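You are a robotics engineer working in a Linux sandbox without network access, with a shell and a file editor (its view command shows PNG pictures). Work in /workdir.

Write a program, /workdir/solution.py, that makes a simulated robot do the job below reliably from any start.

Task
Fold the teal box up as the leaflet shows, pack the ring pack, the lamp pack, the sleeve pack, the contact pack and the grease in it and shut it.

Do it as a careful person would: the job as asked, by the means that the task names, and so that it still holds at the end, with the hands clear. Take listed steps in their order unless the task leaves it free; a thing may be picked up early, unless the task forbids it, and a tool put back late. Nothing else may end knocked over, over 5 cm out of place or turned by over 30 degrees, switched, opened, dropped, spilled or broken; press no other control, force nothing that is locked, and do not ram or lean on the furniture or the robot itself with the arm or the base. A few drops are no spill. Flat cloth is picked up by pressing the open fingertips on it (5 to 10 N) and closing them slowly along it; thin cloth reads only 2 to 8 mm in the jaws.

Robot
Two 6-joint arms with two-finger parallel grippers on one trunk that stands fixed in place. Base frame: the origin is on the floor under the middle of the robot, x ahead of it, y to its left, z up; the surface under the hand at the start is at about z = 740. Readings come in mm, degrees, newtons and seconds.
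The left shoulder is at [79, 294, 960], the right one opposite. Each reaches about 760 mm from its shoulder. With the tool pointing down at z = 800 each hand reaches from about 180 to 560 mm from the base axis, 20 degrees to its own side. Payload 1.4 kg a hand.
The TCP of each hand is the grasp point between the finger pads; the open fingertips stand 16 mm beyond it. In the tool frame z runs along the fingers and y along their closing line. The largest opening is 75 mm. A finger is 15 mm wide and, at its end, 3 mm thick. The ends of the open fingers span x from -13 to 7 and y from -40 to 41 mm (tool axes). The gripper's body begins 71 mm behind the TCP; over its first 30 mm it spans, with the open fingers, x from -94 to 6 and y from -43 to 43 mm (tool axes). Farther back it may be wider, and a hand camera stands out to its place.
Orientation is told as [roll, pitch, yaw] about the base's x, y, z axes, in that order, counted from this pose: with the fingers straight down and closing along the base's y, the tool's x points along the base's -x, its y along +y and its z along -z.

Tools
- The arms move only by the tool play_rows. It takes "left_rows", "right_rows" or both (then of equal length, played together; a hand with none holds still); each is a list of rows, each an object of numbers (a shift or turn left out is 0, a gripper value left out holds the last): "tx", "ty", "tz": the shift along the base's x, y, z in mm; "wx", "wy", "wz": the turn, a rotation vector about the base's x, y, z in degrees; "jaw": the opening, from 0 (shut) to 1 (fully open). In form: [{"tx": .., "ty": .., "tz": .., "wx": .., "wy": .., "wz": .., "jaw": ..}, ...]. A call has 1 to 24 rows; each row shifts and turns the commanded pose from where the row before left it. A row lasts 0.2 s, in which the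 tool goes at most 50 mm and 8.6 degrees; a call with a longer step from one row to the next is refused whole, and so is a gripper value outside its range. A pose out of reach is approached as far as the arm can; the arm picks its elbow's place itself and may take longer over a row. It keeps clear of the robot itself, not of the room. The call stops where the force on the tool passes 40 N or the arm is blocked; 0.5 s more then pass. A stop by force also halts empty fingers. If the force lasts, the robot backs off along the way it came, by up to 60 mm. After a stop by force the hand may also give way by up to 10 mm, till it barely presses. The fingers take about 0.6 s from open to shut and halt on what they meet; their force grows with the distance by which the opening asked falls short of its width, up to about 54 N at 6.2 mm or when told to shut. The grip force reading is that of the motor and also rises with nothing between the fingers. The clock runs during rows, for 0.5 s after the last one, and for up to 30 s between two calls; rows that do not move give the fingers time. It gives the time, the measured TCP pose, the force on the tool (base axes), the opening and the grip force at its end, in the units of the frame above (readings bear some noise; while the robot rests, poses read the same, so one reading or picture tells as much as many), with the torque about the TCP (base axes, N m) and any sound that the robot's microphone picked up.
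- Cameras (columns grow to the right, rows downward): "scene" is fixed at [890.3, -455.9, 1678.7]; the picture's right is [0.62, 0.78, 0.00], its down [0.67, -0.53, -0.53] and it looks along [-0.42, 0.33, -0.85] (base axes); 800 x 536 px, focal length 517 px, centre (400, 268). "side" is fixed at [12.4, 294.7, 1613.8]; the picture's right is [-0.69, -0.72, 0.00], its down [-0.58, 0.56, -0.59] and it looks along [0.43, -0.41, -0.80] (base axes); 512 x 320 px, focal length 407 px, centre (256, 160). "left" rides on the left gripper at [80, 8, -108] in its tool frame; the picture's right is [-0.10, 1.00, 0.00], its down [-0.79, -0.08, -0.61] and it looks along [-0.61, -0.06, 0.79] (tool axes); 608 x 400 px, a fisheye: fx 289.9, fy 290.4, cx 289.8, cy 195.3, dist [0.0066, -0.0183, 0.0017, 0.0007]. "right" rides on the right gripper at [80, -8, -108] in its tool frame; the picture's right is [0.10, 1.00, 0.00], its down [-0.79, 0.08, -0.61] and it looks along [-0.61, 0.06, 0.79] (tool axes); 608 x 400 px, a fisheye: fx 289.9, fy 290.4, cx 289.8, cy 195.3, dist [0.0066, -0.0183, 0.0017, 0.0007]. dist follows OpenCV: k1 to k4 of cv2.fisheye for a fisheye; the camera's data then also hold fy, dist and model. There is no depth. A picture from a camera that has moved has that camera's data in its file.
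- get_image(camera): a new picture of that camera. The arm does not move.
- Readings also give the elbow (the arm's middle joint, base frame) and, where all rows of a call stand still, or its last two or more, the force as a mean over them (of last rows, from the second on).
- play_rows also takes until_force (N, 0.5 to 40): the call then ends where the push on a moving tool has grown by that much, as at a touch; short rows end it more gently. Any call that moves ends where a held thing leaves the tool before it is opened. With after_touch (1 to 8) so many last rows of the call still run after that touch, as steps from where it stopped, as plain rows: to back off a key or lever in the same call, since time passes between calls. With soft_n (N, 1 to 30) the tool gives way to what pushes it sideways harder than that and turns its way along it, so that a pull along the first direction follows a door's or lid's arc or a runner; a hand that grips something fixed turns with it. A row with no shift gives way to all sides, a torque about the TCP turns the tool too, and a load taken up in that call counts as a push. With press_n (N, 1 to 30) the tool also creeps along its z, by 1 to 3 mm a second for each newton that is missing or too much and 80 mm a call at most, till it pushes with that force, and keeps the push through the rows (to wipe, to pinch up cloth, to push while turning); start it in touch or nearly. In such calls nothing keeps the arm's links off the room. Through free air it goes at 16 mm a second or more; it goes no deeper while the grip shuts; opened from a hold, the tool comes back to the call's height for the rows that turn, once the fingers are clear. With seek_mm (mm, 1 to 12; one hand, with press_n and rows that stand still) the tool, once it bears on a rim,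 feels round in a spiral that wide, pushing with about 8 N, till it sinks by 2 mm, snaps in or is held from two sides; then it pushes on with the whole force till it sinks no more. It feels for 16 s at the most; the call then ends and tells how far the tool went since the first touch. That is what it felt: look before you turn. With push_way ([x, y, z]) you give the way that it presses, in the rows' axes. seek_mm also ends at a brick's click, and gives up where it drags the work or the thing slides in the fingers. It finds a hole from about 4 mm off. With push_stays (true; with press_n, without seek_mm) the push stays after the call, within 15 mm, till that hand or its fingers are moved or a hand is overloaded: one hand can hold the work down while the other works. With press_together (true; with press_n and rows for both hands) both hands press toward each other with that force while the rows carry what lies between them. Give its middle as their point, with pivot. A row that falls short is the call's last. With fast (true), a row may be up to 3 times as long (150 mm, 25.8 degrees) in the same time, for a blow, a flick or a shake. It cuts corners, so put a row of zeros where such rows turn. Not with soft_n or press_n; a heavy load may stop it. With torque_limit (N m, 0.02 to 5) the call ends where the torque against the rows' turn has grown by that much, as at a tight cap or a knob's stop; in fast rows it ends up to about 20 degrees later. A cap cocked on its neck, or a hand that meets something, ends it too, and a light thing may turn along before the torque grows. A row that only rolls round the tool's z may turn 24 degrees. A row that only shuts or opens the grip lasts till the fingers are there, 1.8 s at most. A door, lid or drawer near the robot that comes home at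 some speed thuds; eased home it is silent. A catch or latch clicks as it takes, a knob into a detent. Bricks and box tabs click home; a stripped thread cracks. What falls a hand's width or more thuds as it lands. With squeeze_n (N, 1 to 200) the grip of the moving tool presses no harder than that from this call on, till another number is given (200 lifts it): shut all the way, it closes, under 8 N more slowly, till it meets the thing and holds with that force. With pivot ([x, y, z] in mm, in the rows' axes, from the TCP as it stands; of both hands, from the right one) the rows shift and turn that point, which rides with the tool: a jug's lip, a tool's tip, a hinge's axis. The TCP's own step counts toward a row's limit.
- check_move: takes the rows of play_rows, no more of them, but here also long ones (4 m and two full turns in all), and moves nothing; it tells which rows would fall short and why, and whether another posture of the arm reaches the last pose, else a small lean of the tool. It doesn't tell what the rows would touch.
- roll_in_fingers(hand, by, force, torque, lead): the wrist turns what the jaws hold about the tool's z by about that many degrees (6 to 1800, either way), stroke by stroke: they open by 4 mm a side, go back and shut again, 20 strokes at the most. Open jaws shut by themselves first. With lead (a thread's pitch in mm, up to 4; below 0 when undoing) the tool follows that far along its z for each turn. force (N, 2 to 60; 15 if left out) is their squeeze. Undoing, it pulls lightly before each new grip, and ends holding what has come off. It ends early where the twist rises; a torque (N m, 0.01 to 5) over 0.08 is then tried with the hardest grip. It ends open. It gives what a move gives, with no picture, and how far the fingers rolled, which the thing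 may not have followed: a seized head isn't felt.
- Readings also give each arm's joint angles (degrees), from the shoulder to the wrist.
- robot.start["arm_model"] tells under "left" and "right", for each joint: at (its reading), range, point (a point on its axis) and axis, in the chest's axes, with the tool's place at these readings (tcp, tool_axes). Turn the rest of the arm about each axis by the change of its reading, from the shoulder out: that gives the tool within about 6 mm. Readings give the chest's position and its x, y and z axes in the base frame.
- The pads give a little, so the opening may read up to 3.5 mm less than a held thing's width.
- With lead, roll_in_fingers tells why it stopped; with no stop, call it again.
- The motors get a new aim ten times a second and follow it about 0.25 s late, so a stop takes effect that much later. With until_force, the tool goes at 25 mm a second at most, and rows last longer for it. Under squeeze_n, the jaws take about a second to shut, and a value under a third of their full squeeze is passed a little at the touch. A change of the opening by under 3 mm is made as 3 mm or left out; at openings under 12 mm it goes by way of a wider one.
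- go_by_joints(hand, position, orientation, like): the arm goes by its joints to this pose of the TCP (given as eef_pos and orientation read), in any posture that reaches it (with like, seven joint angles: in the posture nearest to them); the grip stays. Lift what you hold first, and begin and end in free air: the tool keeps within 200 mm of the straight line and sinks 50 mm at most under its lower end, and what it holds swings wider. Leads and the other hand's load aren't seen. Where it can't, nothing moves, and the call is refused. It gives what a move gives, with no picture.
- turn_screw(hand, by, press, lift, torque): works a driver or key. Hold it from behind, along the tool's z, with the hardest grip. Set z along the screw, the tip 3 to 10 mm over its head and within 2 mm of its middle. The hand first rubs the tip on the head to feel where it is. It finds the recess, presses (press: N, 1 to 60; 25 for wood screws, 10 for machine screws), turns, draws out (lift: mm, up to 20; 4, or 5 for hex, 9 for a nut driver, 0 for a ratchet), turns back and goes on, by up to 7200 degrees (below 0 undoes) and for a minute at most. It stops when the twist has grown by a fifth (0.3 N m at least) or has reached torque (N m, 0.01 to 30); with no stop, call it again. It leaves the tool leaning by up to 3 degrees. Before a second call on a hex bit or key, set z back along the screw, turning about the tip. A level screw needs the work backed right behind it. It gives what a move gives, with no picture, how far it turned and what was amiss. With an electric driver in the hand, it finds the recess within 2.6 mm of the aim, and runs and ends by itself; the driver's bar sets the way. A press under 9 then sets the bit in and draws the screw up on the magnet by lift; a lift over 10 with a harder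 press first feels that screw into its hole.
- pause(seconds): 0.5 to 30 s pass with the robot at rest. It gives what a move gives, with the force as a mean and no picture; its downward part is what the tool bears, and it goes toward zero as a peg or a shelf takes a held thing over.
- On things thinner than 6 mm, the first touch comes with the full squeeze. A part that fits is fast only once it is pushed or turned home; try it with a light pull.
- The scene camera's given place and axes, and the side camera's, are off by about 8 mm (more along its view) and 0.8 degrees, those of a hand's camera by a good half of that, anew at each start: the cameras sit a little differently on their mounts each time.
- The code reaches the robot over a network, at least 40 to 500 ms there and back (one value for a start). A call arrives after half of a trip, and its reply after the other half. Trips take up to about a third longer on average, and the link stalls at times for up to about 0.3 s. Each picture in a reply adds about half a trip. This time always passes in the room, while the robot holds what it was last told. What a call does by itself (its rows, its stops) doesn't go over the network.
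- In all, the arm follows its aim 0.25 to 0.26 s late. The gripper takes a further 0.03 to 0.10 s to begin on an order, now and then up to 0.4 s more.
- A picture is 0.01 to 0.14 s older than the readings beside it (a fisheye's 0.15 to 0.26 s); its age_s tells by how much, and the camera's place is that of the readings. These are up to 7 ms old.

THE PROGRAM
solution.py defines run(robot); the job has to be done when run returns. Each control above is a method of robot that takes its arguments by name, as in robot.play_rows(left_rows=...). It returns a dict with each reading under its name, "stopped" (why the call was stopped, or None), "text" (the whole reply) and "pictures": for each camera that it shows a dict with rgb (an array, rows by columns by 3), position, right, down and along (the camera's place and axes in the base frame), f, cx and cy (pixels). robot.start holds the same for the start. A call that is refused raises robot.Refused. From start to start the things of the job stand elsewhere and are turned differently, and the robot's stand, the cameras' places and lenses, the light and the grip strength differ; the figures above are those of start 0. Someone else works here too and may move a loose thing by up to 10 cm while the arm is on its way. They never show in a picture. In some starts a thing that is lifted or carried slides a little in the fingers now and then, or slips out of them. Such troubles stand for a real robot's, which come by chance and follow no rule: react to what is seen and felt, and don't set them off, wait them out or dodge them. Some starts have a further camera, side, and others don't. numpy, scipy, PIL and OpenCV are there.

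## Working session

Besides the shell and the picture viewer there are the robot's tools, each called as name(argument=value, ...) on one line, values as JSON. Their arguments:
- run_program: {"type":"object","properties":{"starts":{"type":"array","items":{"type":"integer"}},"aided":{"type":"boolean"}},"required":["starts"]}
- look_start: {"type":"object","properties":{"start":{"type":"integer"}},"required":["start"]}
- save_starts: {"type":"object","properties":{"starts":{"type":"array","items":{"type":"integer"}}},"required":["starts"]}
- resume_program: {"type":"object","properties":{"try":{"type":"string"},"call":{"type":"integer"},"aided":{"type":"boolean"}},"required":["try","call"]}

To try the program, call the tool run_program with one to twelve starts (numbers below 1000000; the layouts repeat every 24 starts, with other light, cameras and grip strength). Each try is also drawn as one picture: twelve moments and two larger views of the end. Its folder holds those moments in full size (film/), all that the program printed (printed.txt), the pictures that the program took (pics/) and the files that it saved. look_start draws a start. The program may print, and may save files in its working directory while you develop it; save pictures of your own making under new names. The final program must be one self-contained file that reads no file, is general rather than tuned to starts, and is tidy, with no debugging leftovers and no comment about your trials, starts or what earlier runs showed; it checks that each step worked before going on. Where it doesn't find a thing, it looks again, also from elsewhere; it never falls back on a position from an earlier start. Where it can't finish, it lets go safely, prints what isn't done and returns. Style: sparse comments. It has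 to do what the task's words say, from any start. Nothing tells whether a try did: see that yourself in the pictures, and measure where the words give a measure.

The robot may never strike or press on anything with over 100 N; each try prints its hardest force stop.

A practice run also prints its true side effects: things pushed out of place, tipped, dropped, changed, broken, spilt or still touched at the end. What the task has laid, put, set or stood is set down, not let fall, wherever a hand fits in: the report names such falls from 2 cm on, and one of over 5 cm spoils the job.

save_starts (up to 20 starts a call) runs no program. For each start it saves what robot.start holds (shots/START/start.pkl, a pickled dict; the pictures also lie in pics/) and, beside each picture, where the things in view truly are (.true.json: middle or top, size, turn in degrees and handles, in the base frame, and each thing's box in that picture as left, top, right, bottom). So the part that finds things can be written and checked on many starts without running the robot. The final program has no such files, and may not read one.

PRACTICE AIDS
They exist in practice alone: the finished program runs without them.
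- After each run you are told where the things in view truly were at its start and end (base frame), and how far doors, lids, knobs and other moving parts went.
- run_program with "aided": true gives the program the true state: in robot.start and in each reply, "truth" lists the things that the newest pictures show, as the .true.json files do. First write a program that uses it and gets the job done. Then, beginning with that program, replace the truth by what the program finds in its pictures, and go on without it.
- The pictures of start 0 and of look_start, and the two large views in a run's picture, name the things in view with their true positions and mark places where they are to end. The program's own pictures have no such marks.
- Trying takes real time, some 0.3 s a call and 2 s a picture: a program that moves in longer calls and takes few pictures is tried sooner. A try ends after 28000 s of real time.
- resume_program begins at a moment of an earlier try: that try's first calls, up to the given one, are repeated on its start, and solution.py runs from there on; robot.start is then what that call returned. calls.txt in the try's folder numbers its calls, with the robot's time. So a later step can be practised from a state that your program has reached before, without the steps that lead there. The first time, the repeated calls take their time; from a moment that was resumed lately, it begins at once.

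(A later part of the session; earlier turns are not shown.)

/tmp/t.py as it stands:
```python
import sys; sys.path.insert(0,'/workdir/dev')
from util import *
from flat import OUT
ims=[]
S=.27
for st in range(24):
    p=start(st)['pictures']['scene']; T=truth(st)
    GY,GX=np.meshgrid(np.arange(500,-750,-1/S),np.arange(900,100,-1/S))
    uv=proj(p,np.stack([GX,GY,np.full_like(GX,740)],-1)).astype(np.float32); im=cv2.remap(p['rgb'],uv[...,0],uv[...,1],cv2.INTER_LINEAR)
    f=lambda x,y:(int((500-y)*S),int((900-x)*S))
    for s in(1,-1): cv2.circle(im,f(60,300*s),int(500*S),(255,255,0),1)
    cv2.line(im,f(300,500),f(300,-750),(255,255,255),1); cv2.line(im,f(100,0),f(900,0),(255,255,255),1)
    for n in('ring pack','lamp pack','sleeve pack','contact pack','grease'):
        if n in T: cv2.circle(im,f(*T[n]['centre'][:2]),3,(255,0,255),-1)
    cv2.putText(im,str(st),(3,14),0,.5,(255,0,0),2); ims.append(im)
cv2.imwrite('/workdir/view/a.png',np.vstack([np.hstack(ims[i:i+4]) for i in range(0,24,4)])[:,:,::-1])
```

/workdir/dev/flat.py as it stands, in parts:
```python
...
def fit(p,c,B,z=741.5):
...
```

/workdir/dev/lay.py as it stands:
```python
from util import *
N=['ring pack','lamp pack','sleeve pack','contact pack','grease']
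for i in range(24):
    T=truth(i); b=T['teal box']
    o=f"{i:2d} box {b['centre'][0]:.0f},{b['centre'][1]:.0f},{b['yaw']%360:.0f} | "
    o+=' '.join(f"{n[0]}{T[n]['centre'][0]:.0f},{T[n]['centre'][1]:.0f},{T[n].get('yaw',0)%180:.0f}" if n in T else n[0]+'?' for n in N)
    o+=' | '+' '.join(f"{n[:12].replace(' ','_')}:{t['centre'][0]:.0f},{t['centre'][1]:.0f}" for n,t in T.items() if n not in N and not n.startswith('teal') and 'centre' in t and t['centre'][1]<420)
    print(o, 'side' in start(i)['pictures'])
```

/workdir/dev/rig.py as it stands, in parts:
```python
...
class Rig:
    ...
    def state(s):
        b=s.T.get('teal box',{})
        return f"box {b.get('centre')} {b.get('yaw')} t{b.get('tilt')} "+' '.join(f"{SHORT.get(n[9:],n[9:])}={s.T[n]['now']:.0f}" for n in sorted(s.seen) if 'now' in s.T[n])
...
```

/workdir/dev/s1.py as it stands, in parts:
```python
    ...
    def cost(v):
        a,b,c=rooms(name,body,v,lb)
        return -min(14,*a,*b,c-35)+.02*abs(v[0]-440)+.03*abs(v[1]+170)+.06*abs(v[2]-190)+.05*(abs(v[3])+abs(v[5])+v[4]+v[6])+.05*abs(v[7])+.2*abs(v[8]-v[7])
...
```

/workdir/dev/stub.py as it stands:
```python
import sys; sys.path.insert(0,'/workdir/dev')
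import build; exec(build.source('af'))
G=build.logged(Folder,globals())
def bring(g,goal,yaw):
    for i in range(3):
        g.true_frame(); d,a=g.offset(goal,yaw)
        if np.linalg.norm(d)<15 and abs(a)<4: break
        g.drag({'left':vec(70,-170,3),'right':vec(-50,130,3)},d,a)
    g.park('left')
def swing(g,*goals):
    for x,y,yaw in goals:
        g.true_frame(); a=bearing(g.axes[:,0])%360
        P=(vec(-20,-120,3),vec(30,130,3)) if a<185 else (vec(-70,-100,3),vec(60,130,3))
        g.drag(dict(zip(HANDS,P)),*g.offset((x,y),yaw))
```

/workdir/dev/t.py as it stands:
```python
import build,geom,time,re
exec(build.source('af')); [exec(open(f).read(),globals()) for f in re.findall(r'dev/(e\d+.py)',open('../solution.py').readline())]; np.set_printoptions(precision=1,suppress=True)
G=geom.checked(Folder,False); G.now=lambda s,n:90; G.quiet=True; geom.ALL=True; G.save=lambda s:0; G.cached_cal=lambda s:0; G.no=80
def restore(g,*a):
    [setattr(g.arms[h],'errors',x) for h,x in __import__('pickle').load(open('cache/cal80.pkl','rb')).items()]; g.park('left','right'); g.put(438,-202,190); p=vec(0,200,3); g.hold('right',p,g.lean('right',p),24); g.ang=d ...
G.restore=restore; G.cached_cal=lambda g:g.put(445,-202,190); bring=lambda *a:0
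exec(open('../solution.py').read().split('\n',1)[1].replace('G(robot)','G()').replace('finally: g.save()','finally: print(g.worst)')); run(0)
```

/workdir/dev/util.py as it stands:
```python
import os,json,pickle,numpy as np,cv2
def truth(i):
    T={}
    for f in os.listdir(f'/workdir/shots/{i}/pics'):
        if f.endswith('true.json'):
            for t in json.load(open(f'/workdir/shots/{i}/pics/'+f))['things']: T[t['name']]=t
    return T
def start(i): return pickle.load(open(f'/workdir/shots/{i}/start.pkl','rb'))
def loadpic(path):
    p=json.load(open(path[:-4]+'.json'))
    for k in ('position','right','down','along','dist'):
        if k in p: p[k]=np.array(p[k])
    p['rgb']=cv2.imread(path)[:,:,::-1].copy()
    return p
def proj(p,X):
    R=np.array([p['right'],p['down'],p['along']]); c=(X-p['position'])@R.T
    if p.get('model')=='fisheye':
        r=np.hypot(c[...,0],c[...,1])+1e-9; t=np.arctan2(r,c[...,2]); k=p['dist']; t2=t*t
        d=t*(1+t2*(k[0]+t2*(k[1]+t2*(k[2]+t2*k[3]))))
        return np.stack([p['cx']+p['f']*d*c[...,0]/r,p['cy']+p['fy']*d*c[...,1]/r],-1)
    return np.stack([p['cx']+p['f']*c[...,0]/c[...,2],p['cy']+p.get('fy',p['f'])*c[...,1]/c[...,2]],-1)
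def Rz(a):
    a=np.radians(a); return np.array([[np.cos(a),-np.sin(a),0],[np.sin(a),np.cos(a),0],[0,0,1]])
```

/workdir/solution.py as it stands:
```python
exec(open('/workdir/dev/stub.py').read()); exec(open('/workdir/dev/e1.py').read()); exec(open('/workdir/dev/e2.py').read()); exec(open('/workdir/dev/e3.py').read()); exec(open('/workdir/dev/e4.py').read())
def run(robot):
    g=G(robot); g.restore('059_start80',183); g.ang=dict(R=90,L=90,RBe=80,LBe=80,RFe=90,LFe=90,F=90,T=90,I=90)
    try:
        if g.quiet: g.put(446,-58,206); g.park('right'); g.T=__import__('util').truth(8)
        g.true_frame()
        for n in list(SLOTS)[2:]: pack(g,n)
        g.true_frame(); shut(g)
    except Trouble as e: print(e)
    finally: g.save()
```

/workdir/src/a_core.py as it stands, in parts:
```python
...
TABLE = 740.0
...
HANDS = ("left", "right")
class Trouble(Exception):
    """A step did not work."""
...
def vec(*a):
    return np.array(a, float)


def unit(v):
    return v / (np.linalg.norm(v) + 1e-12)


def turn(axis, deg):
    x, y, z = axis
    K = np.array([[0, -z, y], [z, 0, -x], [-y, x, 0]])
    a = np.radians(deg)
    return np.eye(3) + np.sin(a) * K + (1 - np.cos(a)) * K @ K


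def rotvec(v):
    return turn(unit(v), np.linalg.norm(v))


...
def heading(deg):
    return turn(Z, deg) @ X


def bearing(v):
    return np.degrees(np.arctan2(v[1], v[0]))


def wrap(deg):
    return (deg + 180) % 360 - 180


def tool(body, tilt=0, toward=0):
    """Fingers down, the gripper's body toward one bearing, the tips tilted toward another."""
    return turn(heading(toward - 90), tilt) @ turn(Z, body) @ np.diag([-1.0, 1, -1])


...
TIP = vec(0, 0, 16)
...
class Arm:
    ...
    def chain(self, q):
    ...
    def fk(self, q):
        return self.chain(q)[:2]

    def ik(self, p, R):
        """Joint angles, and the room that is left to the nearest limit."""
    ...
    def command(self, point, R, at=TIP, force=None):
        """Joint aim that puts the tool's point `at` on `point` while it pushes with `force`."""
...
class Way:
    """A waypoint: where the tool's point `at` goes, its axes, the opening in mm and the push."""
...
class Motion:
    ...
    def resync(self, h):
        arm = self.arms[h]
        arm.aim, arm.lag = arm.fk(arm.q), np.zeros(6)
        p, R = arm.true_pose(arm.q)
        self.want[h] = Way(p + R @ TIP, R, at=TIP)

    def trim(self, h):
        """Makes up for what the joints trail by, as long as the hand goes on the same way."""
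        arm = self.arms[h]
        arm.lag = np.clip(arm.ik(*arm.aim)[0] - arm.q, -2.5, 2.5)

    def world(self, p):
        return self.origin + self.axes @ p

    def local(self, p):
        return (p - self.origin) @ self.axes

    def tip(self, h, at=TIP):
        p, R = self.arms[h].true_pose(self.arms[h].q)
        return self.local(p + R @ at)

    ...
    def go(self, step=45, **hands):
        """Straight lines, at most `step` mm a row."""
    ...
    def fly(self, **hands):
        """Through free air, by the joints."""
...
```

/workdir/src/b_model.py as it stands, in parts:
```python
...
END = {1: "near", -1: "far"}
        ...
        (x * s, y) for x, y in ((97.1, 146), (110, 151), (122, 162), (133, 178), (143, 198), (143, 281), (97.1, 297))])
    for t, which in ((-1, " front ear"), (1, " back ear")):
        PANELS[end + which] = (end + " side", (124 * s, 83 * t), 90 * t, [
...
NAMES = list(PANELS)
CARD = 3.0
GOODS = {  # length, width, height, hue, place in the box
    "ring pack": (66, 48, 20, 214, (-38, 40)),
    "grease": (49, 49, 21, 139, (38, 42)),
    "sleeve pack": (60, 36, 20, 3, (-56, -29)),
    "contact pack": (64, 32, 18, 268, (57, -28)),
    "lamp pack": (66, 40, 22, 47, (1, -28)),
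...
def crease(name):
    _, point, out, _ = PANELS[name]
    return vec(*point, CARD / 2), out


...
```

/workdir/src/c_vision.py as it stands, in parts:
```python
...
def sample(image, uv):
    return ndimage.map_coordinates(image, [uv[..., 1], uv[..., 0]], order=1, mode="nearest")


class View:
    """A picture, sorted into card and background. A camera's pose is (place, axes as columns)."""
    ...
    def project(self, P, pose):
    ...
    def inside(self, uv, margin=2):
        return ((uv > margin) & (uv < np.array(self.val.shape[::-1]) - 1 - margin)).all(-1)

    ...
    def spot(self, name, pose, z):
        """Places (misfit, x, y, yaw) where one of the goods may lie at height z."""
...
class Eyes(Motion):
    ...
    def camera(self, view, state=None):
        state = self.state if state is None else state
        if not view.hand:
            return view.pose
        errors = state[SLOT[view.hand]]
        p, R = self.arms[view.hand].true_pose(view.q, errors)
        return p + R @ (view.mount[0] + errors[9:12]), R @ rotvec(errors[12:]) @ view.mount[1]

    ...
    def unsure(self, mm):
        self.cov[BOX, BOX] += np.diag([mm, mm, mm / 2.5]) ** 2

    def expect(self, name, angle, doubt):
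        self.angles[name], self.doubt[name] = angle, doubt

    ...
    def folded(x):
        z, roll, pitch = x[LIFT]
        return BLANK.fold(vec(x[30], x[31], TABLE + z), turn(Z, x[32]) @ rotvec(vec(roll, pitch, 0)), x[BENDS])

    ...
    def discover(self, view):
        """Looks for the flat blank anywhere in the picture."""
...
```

```bash
cd /workdir && python3 dev/lay.py 2>&1 | head -60; cat dev/v4.py; cat dev/r1.py
```

```text
 0 box 464,-137,211 | r296,226,136 l571,108,40 s414,221,142 c291,35,37 g317,124,35 | green_patch_:369,333 green_patch_:252,367 True
 1 box 492,-326,202 | r490,82,87 l319,-60,20 s294,-198,125 c575,-65,103 g383,18,76 | blue_patch_p:374,314 blue_patch_l:255,347 green_patch_:382,268 True
 2 box 539,-172,171 | r562,236,49 l428,112,136 s427,240,74 c286,232,74 g324,144,70 | green_patch_:287,403 True
 3 box 510,-198,171 | r358,11,146 l629,75,150 s364,187,18 c528,150,20 g388,98,101 | green_patch_:323,367 True
 4 box 544,-224,170 | r470,199,173 l321,186,25 s352,17,60 c481,57,138 g588,247,46 | green_patch_:323,367 True
 5 box 546,-212,166 | r459,217,122 l565,241,73 s346,141,126 c511,88,32 g326,63,128 | green_patch_:382,410 green_patch_:287,332 True
 6 box 528,-286,162 | r369,-65,51 l593,-9,2 s512,82,55 c311,108,90 g466,-10,24 | green_patch_:323,226 True
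 7 box 504,-145,171 | r630,179,137 l548,314,106 s408,271,134 c353,197,163 g313,89,64 | green_patch_:405,369 green_patch_:287,403 True
 8 box 505,21,161 | r612,309,126 l536,373,142 s393,244,43 c462,310,155 g301,219,91 |  True
 9 box 460,-162,168 | r521,155,33 l466,255,81 s315,63,179 c351,165,86 g385,310,112 |  True
10 box 486,-191,189 | r522,178,116 l417,151,20 s271,-4,23 c343,77,64 g240,95,109 | green_patch_:252,367 True
11 box 504,-308,197 | r553,-11,33 l378,-38,123 s326,-107,137 c335,88,24 g475,40,5 | green_patch_:287,261 green_patch_:405,227 True
12 box 509,-169,183 | r564,109,41 l689,244,37 s465,229,2 c306,65,174 g407,95,106 | green_patch_:287,403 True
13 box 486,-186,170 | r543,123,72 l618,331,25 s419,131,114 c547,244,131 g426,280,51 | green_patch_:287,403 True
14 box 517,-199,176 | r683,53,177 l401,-9,179 s557,163,120 c461,76,48 g344,97,171 | green_patch_:417,374 True
15 box 499,-259,180 | r597,-6,24 l647,90,167 s483,88,42 c269,0,45 g314,134,101 | green_patch_:382,339 green_patch_:287,261 True
16 box 479,-214,169 | r473,182,130 l343,200,154 s560,153,24 c283,-18,116 g332,84,159 | green_patch_:252,367 True
17 box 562,-289,170 | r604,41,50 l318,-111,34 s528,67,37 c410,-40,94 g426,112,102 | blue_patch_l:255,418 blue_patch_p:374,384 green_patch_:382,339 green_patch_:287,261 True
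18 box 506,-183,203 | r388,179,112 l520,99,7 s394,67,46 c625,222,28 g278,76,1 | green_patch_:382,410 green_patch_:287,332 True
19 box 499,-243,189 | r547,10,175 l668,81,84 s580,156,42 c395,-5,39 g442,129,91 | blue_patch_p:374,384 blue_patch_l:255,418 green_patch_:382,339 True
20 box 555,-210,158 | r700,116,114 l499,70,68 s434,150,74 c321,166,32 g360,-12,25 |  True
21 box 517,-223,166 | r328,-60,139 l426,131,132 s291,95,124 c551,87,141 g355,29,2 | blue_patch_l:255,418 blue_patch_p:374,384 True
22 box 514,-161,175 | r541,224,53 l420,229,116 s346,43,21 c543,108,136 g313,160,113 | green_patch_:405,369 green_patch_:287,403 True
23 box 524,-259,201 | r572,129,136 l429,34,102 s474,209,120 c358,97,37 g261,178,146 | green_patch_:382,410 True
import build,time,sys; from util import *
exec(build.source('abc')); np.set_printoptions(precision=1,suppress=True,linewidth=200)
class R: pass
CELL=5; GRID=np.stack(np.meshgrid(np.arange(150,800,CELL),np.arange(-650,450,CELL),[TABLE],indexing='ij'),-1)[:,:,0]
ims=[]; E={n:[] for n in GOODS}
for i in range(24):
    r=R(); r.start=start(i); T=truth(i); b=T['teal box']; g=Eyes(r); g.put(*b['centre'][:2],b['yaw']); g.cov[BOX,BOX]=np.eye(3)*.3
    V=[View(r.start['pictures'][h],h,g.arms[h]) for h in HANDS]; ok=[g.fit(v,True) for v in V]
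    bare=np.zeros(GRID.shape[:2],bool); thing=bare.copy()
    for v,k in zip(V,ok):
        if not k: continue
        pose=g.camera(v); uv=v.project(GRID,pose); near=v.inside(uv)&(np.linalg.norm(GRID-pose[0],axis=-1)<600)
        usual=np.median(v.sat[v.ground]); smooth=cv2.blur(abs(cv2.Laplacian(cv2.GaussianBlur(v.val,(0,0),1),-1)),(5,5))<.012*v.light
        bare|=near&(sample((v.ground&smooth&(abs(v.sat-usual)<.09))*1.0,uv)>.5)
        thing|=near&(sample(((v.sat>.45)&(v.val>.35*v.light)&~v.teal&~v.ground)*1.0,uv)>.3)
        for n in GOODS:
            f=[x for x in v.spot(n,pose,TABLE) if np.hypot(*(np.array(x[1:3])-T[n]['centre'][:2]))<40]
            if f and np.linalg.norm(pose[0]-T[n]['centre'])<450: E[n].append([f[0][0],*(np.array(f[0][1:3])-T[n]['centre'][:2]),(f[0][3]-T[n]['yaw']+90)%180-90])
    im=np.zeros((*bare.shape,3),np.uint8); im[bare]=200; im[thing]=(0,0,255); im=cv2.resize(im[::-1,::-1],None,fx=1.7,fy=1.7,interpolation=0); cv2.putText(im,f'{i} {ok}',(5,20),0,.5,(0,255,255)); ims.append(im)
cv2.imwrite('/workdir/view/a.png',np.vstack([np.hstack(ims[i:i+4]) for i in range(0,24,4)]))
for n,e in E.items(): e=np.array(e); k=e[:,0]<2; print(n,len(e),k.sum(),np.median(e[k],0),np.std(e[k],0),np.abs(e[k]).max(0),np.sort(e[~k,0]))
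import build,time,sys,pickle; from util import *
exec(build.source('abcd')); np.set_printoptions(precision=0,suppress=True,linewidth=200)
class R: pass
r=R(); r.start=start(8); g=Hands(r); g.put(0,0,0)
for h,x in pickle.load(open('cache/cal80.pkl','rb')).items(): g.arms[h].errors=x
for i in range(24):
    T=truth(i); o=''
    for n in GOODS:
        p=vec(*T[n]['centre'][:2],6); yaw=T[n]['yaw']; best={}
        for kind,aheads in (('w',[yaw,yaw+180]),('w15',[yaw+a+b for a in(0,180) for b in(-15,15)]),('w30',[yaw+a+b for a in(0,180) for b in(-30,30)]),('l',[yaw+90,yaw-90])):
            if n=='grease': aheads=range(0,360,30)
            best[kind]=max((min(6,*(g.ease('left',Way(p+Z*u,tool(a,pi,a),at=TIP)) for u in(0,45))),-abs(pi)) for a in aheads for pi in range(-14,50,7))
            if best[kind][0]>=3 and best[kind][1]>=-35: break
        if kind!='w' or best['w'][0]<3: o+=f" {n[:4]}{p[:2]} r={g.radial('left',p)[1]:.0f} "+' '.join(f"{k}:{v[0]:.0f}/{-v[1]}" for k,v in best.items())+' |'
    if o: print(i,o)
```

View /workdir/start0/pics/000_scene.png

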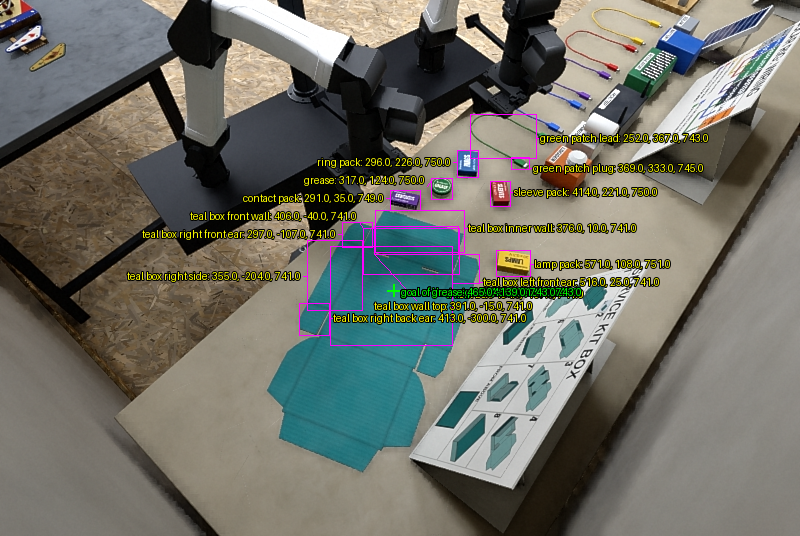

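```bash
cd /workdir && for r in 043 045 047 059; do echo "== $r"; cat $(ls -d runs/${r}_start* | head -1)/solution.py | tail -n +2; done; cut -c1-170 runs/047_start80/out.txt | head -40; cut -c1-170 runs/048_start80/out.txt; cat dev/util.py dev/ev.py dev/mont.py
```

```text
== 043
def run(robot):
    g=G(robot); g.restore('042_start80',38)
    try:
        g.true_frame(); p=vec(0,-170,3); g.hold('left',p,g.lean('left',p),18); g.go(right=[Way(),Way(vec(0,200,100))])
        for s in (-1,1): g.true_frame(); sweep_ear(g,'right',s,1)
        g.true_frame(); hold_base(g); g.go(left=[Way(),Way(vec(0,-170,100))]); g.ang=dict(R=80,L=80,RBe=80,LBe=80)
        for s in (-1,1): g.true_frame(); sweep_ear(g,'left',s,-1)
        g.ang=dict(R=80,L=80,RBe=80,LBe=80,RFe=80,LFe=80)
        g.true_frame(); fric(g)
        g.true_frame(); roll_over(g)
    except Trouble: pass
    finally: g.save()
== 045
def run(robot):
    g=G(robot); g.cached_cal()
    try:
        top={8:162,56:166,80:170,104:170}[g.no]
        g.park('left','right'); bring(g,(445,-200),190); cracks(g)
        g.true_frame(); p=vec(0,200,3); g.hold('right',p,g.lean('right',p),24)
        for s in (1,-1): g.true_frame(); ear(g,s,top=top)
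        g.ang=dict(R=90,L=90)
        g.true_frame(); p=vec(0,-170,3); g.hold('left',p,g.lean('left',p),18); g.go(right=[Way(),Way(vec(0,200,100))])
        for s in (-1,1): g.true_frame(); sweep_ear(g,'right',s,1)
        g.true_frame(); hold_base(g,18); g.go(left=[Way(),Way(vec(0,-170,100))]); g.ang=dict(R=90,L=90,RBe=80,LBe=80)
        for s in (-1,1): g.true_frame(); sweep_ear(g,'left',s,-1)
        g.go(left=[Way(vec(0,-200,90))],right=[Way(),Way(vec(0,62,100))])
        g.true_frame(); prise(g)
        g.true_frame(); hold_base(g,18)
        g.true_frame(); roll_over(g)
    except Trouble as e: print(e)
    finally: g.save()
== 047
def run(robot):
    g=G(robot); g.restore('043_start80',61); g.ang=dict(R=80,L=80,RBe=80,LBe=80,RFe=80,LFe=80)
    try:
        g.true_frame(); g.go(left=[Way(vec(0,-250,60))],right=[Way(),Way(vec(0,62,100))]); front(g)
    except Trouble as e: print(e)
    finally: g.save()
== 059
def run(robot):
    g=G(robot); g.restore('052_start80',137); g.ang=dict(R=90,L=90,RBe=80,LBe=80,RFe=90,LFe=90,F=90,T=90,I=90)
    try:
        w=grip_front(25,-12)
        if g.quiet: g.put(465,-90,183); g.park('right'); take_front(g,w)
        g.go(left=[Way(jaw=40)]*3+[Way(w.point+Z*70)]); g.true_frame()
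        p=vec(10,40,3); g.hold('left',p,g.lean('left',p),28)
        for n in ('far','flap','near'): lay(g,n)
        g.go(left=[Way(),Way(p+Z*90)]); g.true_frame(); take_front(g,w)
        g.go(left=[Way(force=-Z*10)])
        back_ear(g,-1,45); back_ear(g,1,45); g.go(left=[Way()])
        g.true_frame(); w=Way(g.tip('left'),w.R,at=TIP); g.park('right'); carry(g,w,(440,-60),205)
        raise_back(g,w); g.go(left=[Way(jaw=40)]*3+[Way(w.point+Z*80)]); g.true_frame(); shut(g)
    except Trouble as e: print(e)
    finally: g.save()
#62 go t=170 l[0 -249 56] e[0 1 -4] F[-1 1 -1] o40/0 r[-1 60 97] e[-1 -2 -3] F[1 0 -3] o0/0 | 437,-201,190 LBe=78 L=72 RBe=77 RFe=72 R=72
#63 front t=173 r[124 59 93] e[0 0 0] F[-4 2 1] o45/0 | 437,-201,190 LFe=77
#64 go t=174 r[105 36 31] e[-3 1 2] F[-4 0 0] o45/0 | 437,-201,190 
#65 go t=176 r[106 35 30] e[-3 0 2] F[1 0 1] o2/55 | 438,-202,190 R=76
#66 go t=178 r[109 39 52] e[2 1 -2] F[4 -3 -1] o2/55 | 434,-203,190 t5 z759 R=74
#67 front t=180 l[22 -239 46] e[0 1 1] F[-1 1 1] o0/42 | 434,-203,190 t5 z759 
#68 go t=182 l[23 -181 12] e[1 -1 2] F[0 -1 1] o0/43 | 434,-203,190 t5 z759 
#69 go t=185 l[23 -181 14] e[1 -3 -6] F[-1 0 -2] o0/42 r[112 35 28] e[4 0 -1] F[2 0 14] o2/55 | 435,-202,189 F=10 I=4 R=76 T=5
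#70 go t=188 l[23 -108 90] e[1 -3 -2] F[3 -6 -1] o0/42 | 435,-202,189 F=70 I=6 LFe=82 RFe=83 T=8
#71 go t=191 r[101 36 29] e[0 1 -1] F[2 0 14] o2/55 | 435,-203,189 RFe=89 R=91 T=7
#72 go t=192 l[21 -47 85] e[-1 3 8] F[-3 2 4] o58/0 | 435,-203,189 F=90 I=14 LFe=101 L=73 RFe=90 T=36
#73 go t=194 l[21 -41 65] e[-1 1 9] F[1 -3 6] o51/0 | 435,-203,189 I=13 LFe=109 L=81 T=64
#74 go t=196 l[18 -47 47] e[-4 5 19] F[2 -1 6] o40/1 | 435,-203,189 LFe=105 L=92 T=88
#75 go t=198 l[18 -60 38] e[-4 8 22] F[2 -4 6] o23/3 | 436,-203,189 I=46 LFe=92 L=89 T=90
#76 go t=200 l[18 -77 36] e[-4 6 20] F[1 -2 6] o14/54 | 436,-203,189 I=61 LFe=90 L=90 T=98
#77 go t=202 l[17 -73 36] e[-5 10 20] F[1 -2 3] o50/0 | 436,-203,189 F=86 I=42 LFe=89 L=89 RFe=89 T=82
#78 go t=206 l[23 -67 0] e[1 3 -8] F[1 -4 4] o53/1 | 436,-203,189 F=87 I=54 LFe=89 L=89 RBe=77 RFe=90 R=91 T=85
#79 go t=208 l[21 -75 2] e[-1 3 -7] F[-3 4 -2] o24/9 | 434,-199,190 F=89 I=72 LFe=90 T=90
#80 go t=210 l[21 -83 3] e[-1 0 -6] F[-1 5 -2] o9/48 | 434,-198,190 F=90 I=109 T=71
#81 go t=212 l[22 -85 3] e[0 -2 -6] F[-2 2 0] o40/0 | 434,-198,190 T=70
#82 go t=214 l[21 -87 102] e[-1 -4 -8] F[2 -3 -2] o40/0 r[102 55 110] e[1 -5 0] F[0 -1 -3] o35/0 | 435,-199,190 
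#83 park t=217 l[18 -540 177] e[-2 2 -3] F[4 0 -1] o40/0 | 435,-199,190 LBe=78
import os,json,pickle,numpy as np,cv2
def truth(i):
    T={}
    for f in os.listdir(f'/workdir/shots/{i}/pics'):
        if f.endswith('true.json'):
            for t in json.load(open(f'/workdir/shots/{i}/pics/'+f))['things']: T[t['name']]=t
    return T
def start(i): return pickle.load(open(f'/workdir/shots/{i}/start.pkl','rb'))
def loadpic(path):
    p=json.load(open(path[:-4]+'.json'))
    for k in ('position','right','down','along','dist'):
        if k in p: p[k]=np.array(p[k])
    p['rgb']=cv2.imread(path)[:,:,::-1].copy()
    return p
def proj(p,X):
    R=np.array([p['right'],p['down'],p['along']]); c=(X-p['position'])@R.T
    if p.get('model')=='fisheye':
        r=np.hypot(c[...,0],c[...,1])+1e-9; t=np.arctan2(r,c[...,2]); k=p['dist']; t2=t*t
        d=t*(1+t2*(k[0]+t2*(k[1]+t2*(k[2]+t2*k[3]))))
        return np.stack([p['cx']+p['f']*d*c[...,0]/r,p['cy']+p['fy']*d*c[...,1]/r],-1)
    return np.stack([p['cx']+p['f']*c[...,0]/c[...,2],p['cy']+p.get('fy',p['f'])*c[...,1]/c[...,2]],-1)
def Rz(a):
    a=np.radians(a); return np.array([[np.cos(a),-np.sin(a),0],[np.sin(a),np.cos(a),0],[0,0,1]])
import sys,glob,re
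for f in sorted(glob.glob(f'/workdir/runs/{sys.argv[1]}_*/out.txt')):
    print('==',f.split('/')[-2]); o=[]
    for l in open(f):
        l=l.rstrip()
        if l.startswith('#'):
            a=l.split(); t=l.split('|')[-1].split()
            ch=' '.join(x for x in t[1:] if '=' in x and abs(int(x.split('=')[1]))>7)
            if a[1]!='go' and a[1]!='pic': o.append(f'\n{a[0]}{a[1]}@{t[0]}')
            if "['" in l or 'N ' in l or 'block' in l: o.append(l[:150])
            if ch: o.append(f'{a[0]}:{ch}')
        elif not l.startswith('slant'): o.append(l)
    print(' '.join(o))
import sys,glob,os
from PIL import Image,ImageDraw
# usage: mont.py out cols width files...
out,cols,w=sys.argv[1],int(sys.argv[2]),int(sys.argv[3]); fs=sys.argv[4:]
h=int(w*0.665); rows=(len(fs)+cols-1)//cols
M=Image.new('RGB',(cols*w,rows*h))
for k,f in enumerate(fs):
    crop=None
    if '@' in f: f,c=f.split('@'); crop=tuple(map(int,c.split(',')))
    im=Image.open(f).convert('RGB')
    if crop: im=im.crop(crop)
    s=min(w/im.width,h/im.height); im=im.resize((int(im.width*s),int(im.height*s)),Image.LANCZOS)
    ImageDraw.Draw(im).text((3,3),f.split('/')[-3]+' '+os.path.basename(f)[:-4] if f.count('/')>1 else f,fill='yellow',stroke_width=1,stroke_fill='black')
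    M.paste(im,((k%cols)*w,(k//cols)*h))
M.save('/workdir/view/'+out+'.png')
```

```bash
cd /workdir && python3 dev/mont.py a 2 700 shots/6/pics/*scene.png shots/11/pics/*scene.png shots/15/pics/*scene.png shots/17/pics/*scene.png; ls view | head; nproc
```

```text
a.png
b.png
m0.png
m1.png
2
```

View /workdir/view/a.png

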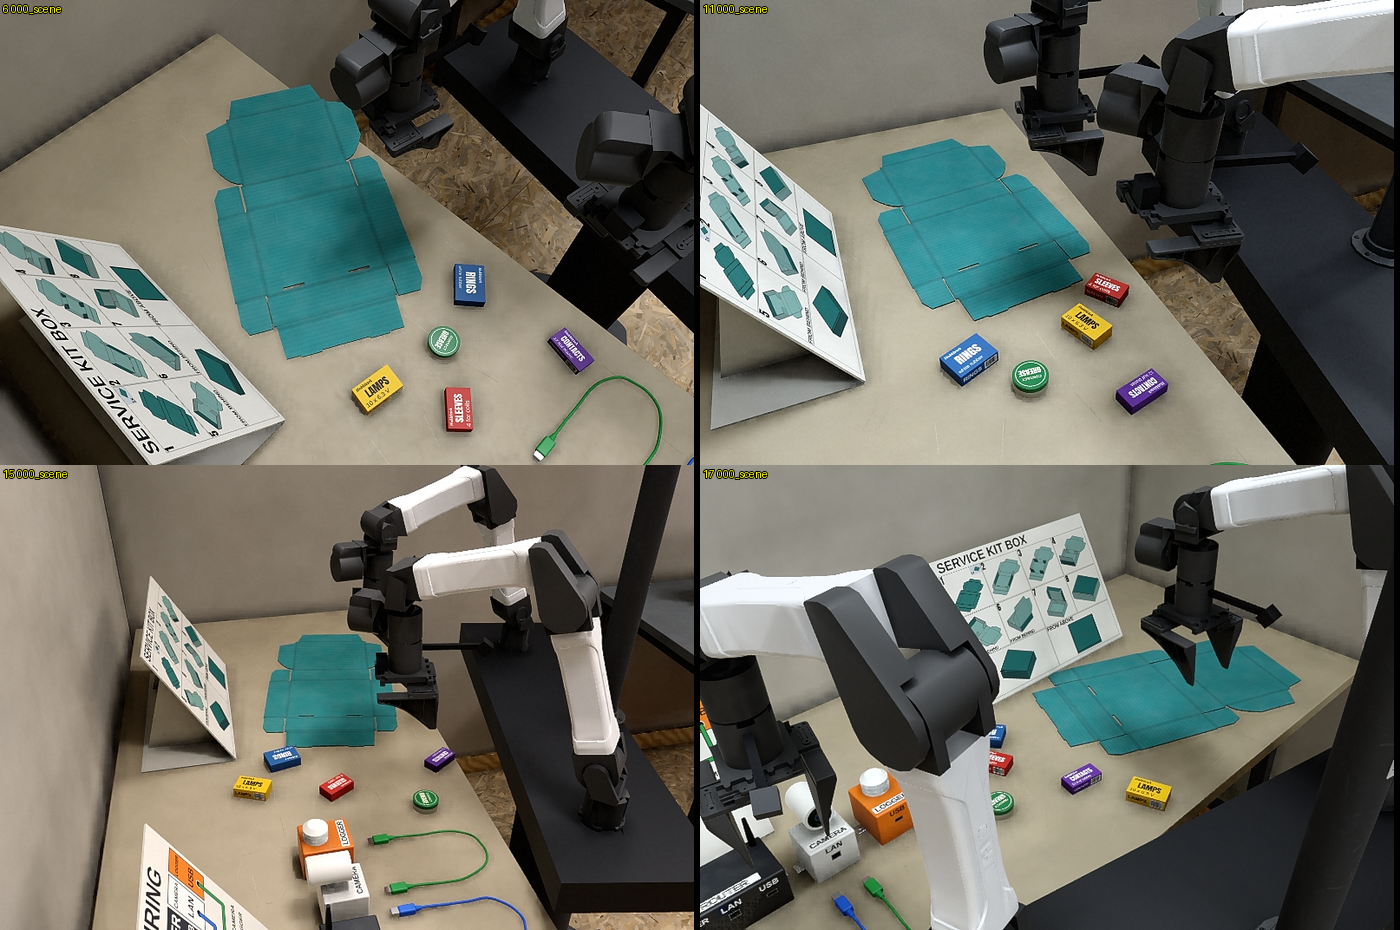

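```bash
cd /workdir && grep -n "def " dev/e4.py; sed -n 52,94p dev/e4.py; cut -c1-150 runs/065_start80/out.txt | tail -24; python3 dev/mont.py a 2 500 shots/6/pics/*left.png shots/15/pics/*right.png
```

```text
3:def grasp(p,out,pitch,up=0,jaw=None):
5:def clear_of_walls(w):
10:def pack(g,name):
15:            def opt(p,outs,ok=lambda w:True):
31:def lidway(B,L,tilt,s=120,x=20,off=5,force=None):
33:def shut(g):
48:def shut(g):
66:def lay(g,name,press=9,dwell=12):
79:def raise_back(g,w):
88:def shut(g):
105:def shut(g):
125:def lidway(B,L,tilt,s=120,x=20,off=5,force=None):
128:def pack(g,name):
129:    def where():
134:        def opt(p,outs,pitch,ok=lambda w:True):
151:def shut(g):
171:def urge(g,h,way,u,extra=0,tol=2,most=40):
178:def shut(g):
    g.fly(right=[Way(p-u*65+Z*120,R,0,at=TIP)])
    g.go(right=[Way(p-u*65+Z*5),Way(p)],step=20)
    g.go(right=[lidway(B,B/7,52,100,55) for B in (28,42,56,70)],step=20)
    g.go(right=[lidway(82,12,52,100,50),lidway(88,24,46,110,40)],left=[Way(force=Y*1.5)],step=20); g.true_frame()
    g.go(right=[lidway(*a,off=3) for a in ((88,42,38),(88,54,34),(88,66,30))],step=15); g.true_frame()
    g.go(right=[lidway(88,78,28,off=3)],step=10)
    g.go(right=[lidway(90,86,26,off=2)],step=10)
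    g.go(right=[lidway(90,90,26,off=1.5,force=-Z*4)],step=10)
    g.go(right=[lidway(90,90,26,off=1.5,force=-Z*9-Y*3)],left=[Way(force=Y*3)],step=10)
    g.go(right=[Way(force=-Z*16-Y*3)]*4,step=10)
    g.go(right=[Way(),Way(g.tip('right')+Z*10)],left=[Way()],step=15)
    g.go(right=[Way(g.tip('right')+Z*40)],step=15)
    g.go(right=[Way(g.tip('right')+Z*60)],step=15)
    g.call('pause',seconds=3)
def lay(g,name,press=9,dwell=12):
    O,out=FL[name]; O=O-Y*5*(name!='flap'); e=heading(out)
    p=O+e*45+Z*30
    _,*best=max((min(12,*(g.ease('right',Way(q,astride(out,b,ro,pi),at=TIP)) for q in (p,p+Z*60,O-e*50)))-.1*abs(ro+10)-.1*abs(pi),b,ro,pi) for b in (90,-90) for ro in range(-30,31,10) for pi in range(-30,31,10))
    print('lay',_,best); R=astride(out,*best)
    g.fly(right=[Way(p+Z*55,R,0,at=TIP)])
    g.go(right=[Way(p),Way(O+e*15+Z*30)],step=15)
    x=shove(g,'right',O-e*15+Z*30,-e,-e*2.5-Z*1)
    x=shove(g,'right',O-e*28+Z*21,-e,-e*3-Z*3,x)
    if name!='flap':
        g.go(right=[Way(O-e*(29+x*k)+Z*z,force=-e*f-Z*5) for z,k,f in ((15,.8,2.2),(10,.6,1.4),(6,.4,.7))],step=6)
        g.go(right=[Way(force=-Z*press)]*dwell)
    g.go(right=[Way(O+Z*25-e*20),Way(O+Z*38+e*10),Way(O+Z*50+e*35),Way(O+Z*85+e*35)],step=20)
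def raise_back(g,w):
    g.go(left=[put((0,k),w) for k in (4,8,12,16,19)],step=15)
    R=astride(15,90,-52,0); p=vec(62,220,16); u=heading(195)
    g.fly(right=[Way(p-u*65+Z*120,R,0,at=TIP)])
    g.go(right=[Way(p-u*65+Z*12),Way(p)],step=20)
    g.go(left=[put((0,k),w) for k in (14,8,4,0)]+[Way(force=-Z*6)],right=[Way(p+Z*25)],step=10); g.true_frame()
    g.go(right=[lidway(B,B/7,52,75,55) for B in (25,40,55,70,82)],step=20)
    g.go(right=[lidway(90,20,52,75,55,force=-Y*1.5)]+[Way(force=-Y*1.5)]*20,step=20)
    g.go(right=[lidway(B,L,52,100,55,off=22) for B,L in ((75,10),(55,5),(42,0))]+[Way(vec(90,270,150))],left=[Way()],step=20)
def shut(g):
    R=tool(90,53,90); p=vec(15,-83,56); A=vec(6,0,16)
    g.fly(left=[Way(p+Z*45,R,65,at=A)]); g.go(left=[Way(p+Z*22)],step=12); g.trim('left')
    g.go(left=landing(p)+[Way(p,force=-Z*9)],step=12)
    R=astride(15,90,-52,0); p=vec(62,230,25); u=heading(195)
    g.fly(right=[Way(p-u*65+Z*120,R,0,at=TIP)])
    g.go(right=[Way(p-u*65+Z*5),Way(p)],step=20)
#215 go t=530 l[0 -26 110] e[-1 -1 -6] F[-3 8 -1] o48/0 | 446,-58,206 
lamp pack [  0.7 -30.4  14. ] 89.0 0
#216 shut t=531 l[9 -122 117] e[-1 3 -3] F[-3 5 -2] o70/0 | 446,-58,206 
#217 go t=534 l[8 -87 48] e[-2 1 2] F[1 -2 -2] o70/0 | 446,-58,206 
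#218 shut t=535 r[122 246 143] e[-2 -1 -2] F[-3 4 -2] o0/43 | 446,-58,206 
#219 go t=538 r[60 230 27] e[-2 0 2] F[3 0 2] o0/42 | 446,-58,206 
#220 go t=541 r[32 133 172] e[-3 2 -1] F[-3 3 -2] o0/42 | 456,-57,211 t2 z744 Lid=6
#221 go t=543 l[9 -86 48] e[-1 2 2] F[0 -2 0] o70/0 r[8 50 181] e[-7 6 4] F[6 -1 0] o0/42 | 450,-59,206 t2 z745 Lid=17
#222 go t=545 r[4 8 145] e[-8 1 9] F[2 0 1] o0/42 | 447,-58,205 Lid=41
#223 go t=546 l[9 -126 73] e[-1 -1 -3] F[-2 0 -2] o70/0 | 447,-57,205 B=90
#224 go t=548 r[6 -1 116] e[-6 1 4] F[-3 1 2] o0/43 | 447,-57,205 Lid=56
#225 go t=549 r[9 -1 99] e[-3 -1 4] F[3 0 1] o0/42 | 447,-57,205 Lid=65
#226 go t=550 r[9 -2 93] e[-3 -2 3] F[0 0 2] o0/42 | 447,-57,205 Lid=68
#227 go t=552 l[9 -90 79] e[-1 0 2] F[0 1 -1] o70/0 | 447,-57,205 Flap=75
#228 go t=554 l[9 -66 81] e[-1 2 4] F[1 -5 0] o70/0 | 447,-59,205 B=89 Lid=70 Flap=104
#229 go t=555 r[12 -5 68] e[0 2 -2] F[1 0 2] o0/42 | 448,-62,205 Lid=85 Flap=93
#230 go t=558 l[8 -138 99] e[-2 2 -1] F[-2 2 -2] o70/0 | 448,-62,205 
#231 go t=559 r[14 -8 53] e[2 0 -3] F[1 0 6] o0/43 | 447,-63,205 B=90 Lid=93 Flap=87 R=90
#232 go t=565 r[14 -8 51] e[2 1 -5] F[0 1 10] o0/42 | 447,-63,205 B=89 RBe=93
#233 go t=566 r[14 -8 51] e[2 1 -5] F[0 -1 11] o0/42 | 447,-63,205 
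#234 go t=568 r[12 -10 58] e[-3 -2 -3] F[-2 1 0] o0/43 | 447,-63,205 B=88
#235 go t=570 r[9 -10 153] e[-2 -1 -4] F[7 0 -2] o0/42 | 447,-63,205 
#236 shut t=574 | 447,-63,205 
#237 shut t=585 | 447,-63,205 
```

View /workdir/view/a.png

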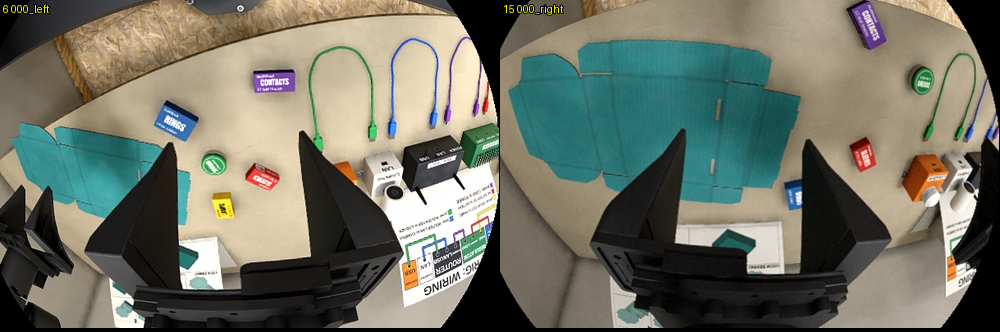

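```bash
cd /workdir && cat > src/d_hands.py <<'EOF'
# ---------------------------------------------------------------- small moves

HULL = np.array([(x, y, -71) for x in (-94, 6) for y in (-43, 43)] + [(102, y, z) for y in (-26, 26) for z in (-90, -130)])


def finger(side, jaw):
    return TIP + Y * side * jaw / 2


def astride(out, body, roll, pitch):
    """Jaws closing along bearing `out`; roll lifts the outer finger, pitch leans along the crease."""
    return turn(heading(out - 90), roll) @ tool(out + body, pitch, out + 90)


def landing(p):
    return [Way(p + Z * 14), Way(p + Z * 7), Way(p + Z), Way(p - Z * 4)]


def backed(way, mm, jaw):
    return Way(way.point - way.R[:, 2] * mm, way.R, jaw, at=way.at)


class Hands(Eyes):
    def __init__(self, robot):
        super().__init__(robot)
        self.holding = {}

    def radial(self, h, p):
        d = (self.world(p) - self.arms[h].base) @ self.axes
        return bearing(d), np.hypot(d[0], d[1])

    def lean(self, h, p):
        a, r = self.radial(h, p)
        return tool(a, np.clip((r - 350) / 6.5, -8, 42), a)

    def ease(self, h, *ways):
        """Room of the waypoints to the joints' limits and to the table; more than 9 is no better."""
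        arm, room = self.arms[h], 9
        for way in ways:
            R, p = self.axes @ way.R, self.world(way.point)
            aim = arm.fk(arm.command(p, R, way.at, None if way.force is None else self.axes @ way.force))
            tcp = p - R @ way.at
            room = min(room, arm.ik(*aim)[1], arm.ik(tcp, R)[1] - 3, (HULL @ R[2]).min() + tcp[2] - TABLE - 12)
        return room

    def easiest(self, h, ways, cost, *choices):
        """Of all combinations of the choices, the one whose waypoints are reached best for its cost."""
        best = -np.inf, None
        for option in sorted(itertools.product(*choices), key=lambda o: cost(*o)):
            if 9 - cost(*option) > best[0]:
                best = max(best, (self.ease(h, *ways(*option)) - cost(*option), option), key=lambda b: b[0])
        return best[1]

    def placed(self, p, R, jaw=None):
        """A waypoint given in the robot's frame."""
        return Way(self.local(p), self.axes.T @ R, jaw, at=TIP)

    def offset(self, x, y, yaw):
        return self.local(vec(x, y, TABLE)), wrap(yaw - self.state[BOX][2])

    def opening(self, h):
        return self.read[h + "_opening"]

    def shut_jaws(self, h, force=200):
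        self.go(**{h: [Way(jaw=0)] * 4}, squeeze_n=force)
        self.arms[h].lag = np.zeros(6)
        return self.opening(h)

    def pinch(self, h, what):
        if self.shut_jaws(h) < 1.2:
            raise Trouble("missed the " + what)

    def hold(self, h, p, press, R=None):
        """Presses the box to the table with the shut fingertips."""
        if self.holding.get(h) != tuple(p):
            self.rise(h)
            self.fly(**{h: [Way(p + Z * 95, self.lean(h, p) if R is None else R, 0, at=TIP)]})
            self.go(**{h: landing(p) + [Way(p, force=-Z * press)]}, step=20)
            self.holding[h] = tuple(p)

    def rise(self, *hands):
        ways = {h: [Way(), Way(self.tip(h) * [1, 1, 0] + Z * 110, at=TIP)] for h in hands if self.tip(h)[2] < 80}
        for h in hands:
            self.holding.pop(h, None)
        if ways:
            self.go(**ways, step=35)

    def park(self, *hands):
        self.rise(*hands)
        self.fly(**{h: [self.placed(vec(330, -300 * self.arms[h].sign, 930), tool(20 * self.arms[h].sign))] for h in hands})

    def urge(self, h, way, u, extra=0, within=2.5, most=35):
        """Aims beyond the waypoint, along u, till the soft arm has got there."""
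        for _ in range(4):
            self.go(**{h: [Way(way.point + u * extra, way.R, way.jaw, way.force, way.at)]}, step=10)
            short = (way.point - self.tip(h, self.want[h].at)) @ u
            if short < within or extra == most:
                break
            extra = min(extra + short * 1.1, most)
        return extra

    def above(self, h, p):
        """Waypoints to a pose from which the hand's camera looks down on p."""
        a = self.radial(h, p)[0]

        def ways(tilt, near):
            return [Way(p + heading(a) * (near - 21 - 3.6 * tilt) + Z * 175, tool(a, tilt, a), at=TIP)]

        return ways(*self.easiest(h, ways, lambda tilt, near: abs(tilt - 14) / 8 + abs(near) / 15,
                                  (-6, 4, 14, 24, 34), (-40, 0, 40, 80))) + [Way()] * 2

    def look(self, h, x=0, y=0, moved=3):
        """Finds the box anew from above one of its points; if that fails, from round about."""
        self.unsure(moved)
        self.rise(h)
        for attempt, (dx, dy) in enumerate(((0, 0), (-40, 30), (40, 60))):
            self.fly(**{h: self.above(h, vec(x + dx, y - dy * self.arms[h].sign, 0))})
            if self.fit(self.view(h), rough=moved > 15 or attempt > 0):
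                return
            self.unsure(30)
        raise Trouble("lost sight of the box")

    def measure(self, h, name, guess, doubt, x, y, moved=3):
        self.expect(name, guess, doubt)
        self.look(h, x, y, moved)
        return self.angles[name]
EOF
cat > src/e_goods.py <<'EOF'
# ---------------------------------------------------------------- the goods

CELL = 5
GRID = np.stack(np.meshgrid(np.arange(120, 800, CELL), np.arange(-650, 560, CELL), TABLE, indexing="ij"), -1)[:, :, 0]
SKIN = np.array([*HULL, (-92, -45, -52), (-92, 45, -52), (-45, -45, -31), (-45, 45, -31), (60, 0, -90), (-44, 0, -71),
                 *((x, y, z) for x, y in ((-13, 0), (-44, 31), (-44, -31)) for z in (-130, -200))]) - TIP
BENCH = (436, -200, 190)   # where the blank is folded: x, y, yaw
PACKING = (405, -55, 207)  # where the tray is packed and shut
NEEDED = [(BENCH, -210, -225, 170, 360), (BENCH, -150, -260, 110, 0), (BENCH, -80, -330, 40, 0),
          ((460, -43, 141), -110, -105, 125, 0), (PACKING, -110, -130, 110, 0)]


def cells(P):
    return (P[..., 1::-1] - GRID[0, 0, 1::-1]) / CELL


def oblong(place, x0, y0, x1, y1):
    return np.array([(x, y, 0) for x in (x0, x1) for y in (y0, y1)]) @ turn(Z, place[2]).T + (*place[:2], TABLE)


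def region(*corners):
    mask = np.zeros(GRID.shape[:2], np.uint8)
    cv2.fillConvexPoly(mask, cv2.convexHull(np.round(cells(np.concatenate(corners))).astype(np.int32)), 1)
    return mask > 0


def clearance(mask):
    return ndimage.distance_transform_edt(~mask) * CELL


class Goods(Hands):
    """Knows where the goods lie and where the table is bare; the left hand carries them."""

    def survey(self):
        self.goods, self.packed = {}, set()
        pictures = self.robot.start["pictures"]
        views = [View(pictures[h], h, self.arms[h]) for h in HANDS]
        self.discover_blank(itertools.chain((View(pictures[k]) for k in ("scene", "side") if k in pictures), views[::-1]))
        x, y = self.state[BOX][:2]
        left, right = np.clip(y + 330, 90, 220), np.clip(y - 100, -420, -260)
        for (lx, lz, lR), (rx, rz, rR) in (
                ((330, 940, tool(-15, -6)), (x - 170, 930, tool(0))),
                ((400, 900, tool(-80, 12, -70)), (x - 60, 960, tool(85, 10))),
                ((420, 960, tool(0, 14)), (x - 120, 900, tool(-70, 15, 20))),
                ((500, 930, tool(30, 30, -20)), (x - 40, 930, tool(10, 28, 20)))):
            self.fly(left=[self.placed(vec(lx, left, lz), lR, 75)] + [Way()] * 2,
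                     right=[self.placed(vec(max(rx, 330), right, rz), rR, 75)] + [Way()] * 2)
            for h in HANDS:
                views.append(self.view(h))
                self.fit(views[-1], rough=len(views) < 7)
        for view in views[:2]:
            self.fit(view, rough=True)
        for name in GOODS:
            if not self.find(name, views):
                self.hunt(name)
        self.chart(views)
        self.park("right")

    def discover_blank(self, views):
        if any(self.discover(view) for view in views):
            return
        for y in (-200, -350):
            self.fly(right=[self.placed(vec(400, y, 990), tool(0, 10), 75), Way(), Way()])
            if self.discover(self.view("right")):
                return
        raise Trouble("the flat box was not found")

    def find(self, name, views, z=TABLE, worst=4.5):
        found = [(misfit + np.linalg.norm(pose[0] - (x, y, z)) / 150, x, y, yaw)
                 for view in views for pose in [self.camera(view)] for misfit, x, y, yaw in view.spot(name, pose, z)
                 if misfit < worst and 170 < x < 770 and -450 < y < 480]
        if found:
            self.goods[name] = vec(*min(found)[1:])
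        return bool(found)

    def hunt(self, name):
        self.rise("left")
        places = [self.goods[name][:2]] if name in self.goods else []
        for worst in (4.5, 9):
            for x, y in places + [(400, 150), (580, 100), (400, -40), (560, 280)]:
                self.fly(left=[Way(jaw=75)] + self.above("left", self.local(vec(x, y, TABLE))))
                if self.find(name, [self.view("left")], worst=worst):
                    return
        raise Trouble(f"the {name} was not found")

    def footprint(self, name):
        length, width = GOODS[name][:2]
        return region(oblong(self.goods[name], -length / 2, -width / 2, length / 2, width / 2))

    def chart(self, views):
        """Where the table is bare, where something tall stands, and where its near edge runs."""
        bare, thing = np.zeros((2, *GRID.shape[:2]), bool)
        for view in views:
            pose = self.camera(view)
            uv = view.project(GRID, pose)
            near = view.inside(uv) & (np.linalg.norm(GRID - pose[0], axis=-1) < 560)
            grain = cv2.blur(abs(cv2.Laplacian(cv2.GaussianBlur(view.val, (0, 0), 1), -1)), (5, 5))
            plain = view.ground & (grain < .012 * view.light) & (abs(view.sat - np.median(view.sat[view.ground])) < .09)
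            bare |= near & (sample(plain * 1.0, uv) > .5)
            thing |= near & (sample((view.sat > .45) * (view.val > .35 * view.light) * 1.0, uv) > .3)
        known = clearance(np.any([self.footprint(name) for name in GOODS], 0)) < 30
        known |= clearance(region(self.folded(np.r_[self.state, np.zeros(9 + len(NAMES))])[0])) < 15
        ys = np.arange(-350, 250, 5.0)

        def step(x0, slope):
            inner, outer = (sample(bare * 1.0, cells(np.c_[x0 + slope * ys + d, ys])) for d in (10, -3))
            return (inner - outer).sum()

        x0, slope = max(itertools.product(range(160, 350, 2), np.arange(-.4, .41, .02)), key=lambda line: step(*line))
        self.edge = lambda y: x0 + slope * y
        depth = GRID[..., 0] - self.edge(GRID[..., 1])
        self.bare = ndimage.binary_closing((bare & ~thing) | known, iterations=1) & (depth > 0)
        solid = ndimage.binary_opening(~bare & ~known & (depth > 60), np.ones((7, 7)))
        self.tall = clearance(solid) < 15

    def relief(self, without):
        others = [self.footprint(name) for name in GOODS if name != without and name not in self.packed]
        low = clearance(np.any(others, 0)) < 10 if others else 0
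        return np.maximum(self.tall * 105.0, low * 24.0)

    def grip_room(self, relief, x, y, body, pitch):
        p, R = vec(x, y, TABLE + 7), tool(body, pitch, body)
        skin = SKIN @ R.T + p
        over = (skin[:, 2] - TABLE - sample(relief, cells(skin))).min()
        return min(max(over, -9) / 3 + 3, self.ease("left", self.placed(p, R), self.placed(p + Z * 75, R)))

    def grips(self, name, pitches):
        """For each lean of the hand, the best (room, bearing of its body) to take the thing across its width."""
        relief, (x, y, yaw) = self.relief(name), self.goods[name]
        bodies = ([(0, a) for a in range(-120, 121, 20)] if name == "grease" else
                  [(abs(skew) / 5, wrap(yaw + end + skew)) for end in (0, 180) for skew in (0, 13, -13, 26, -26)])
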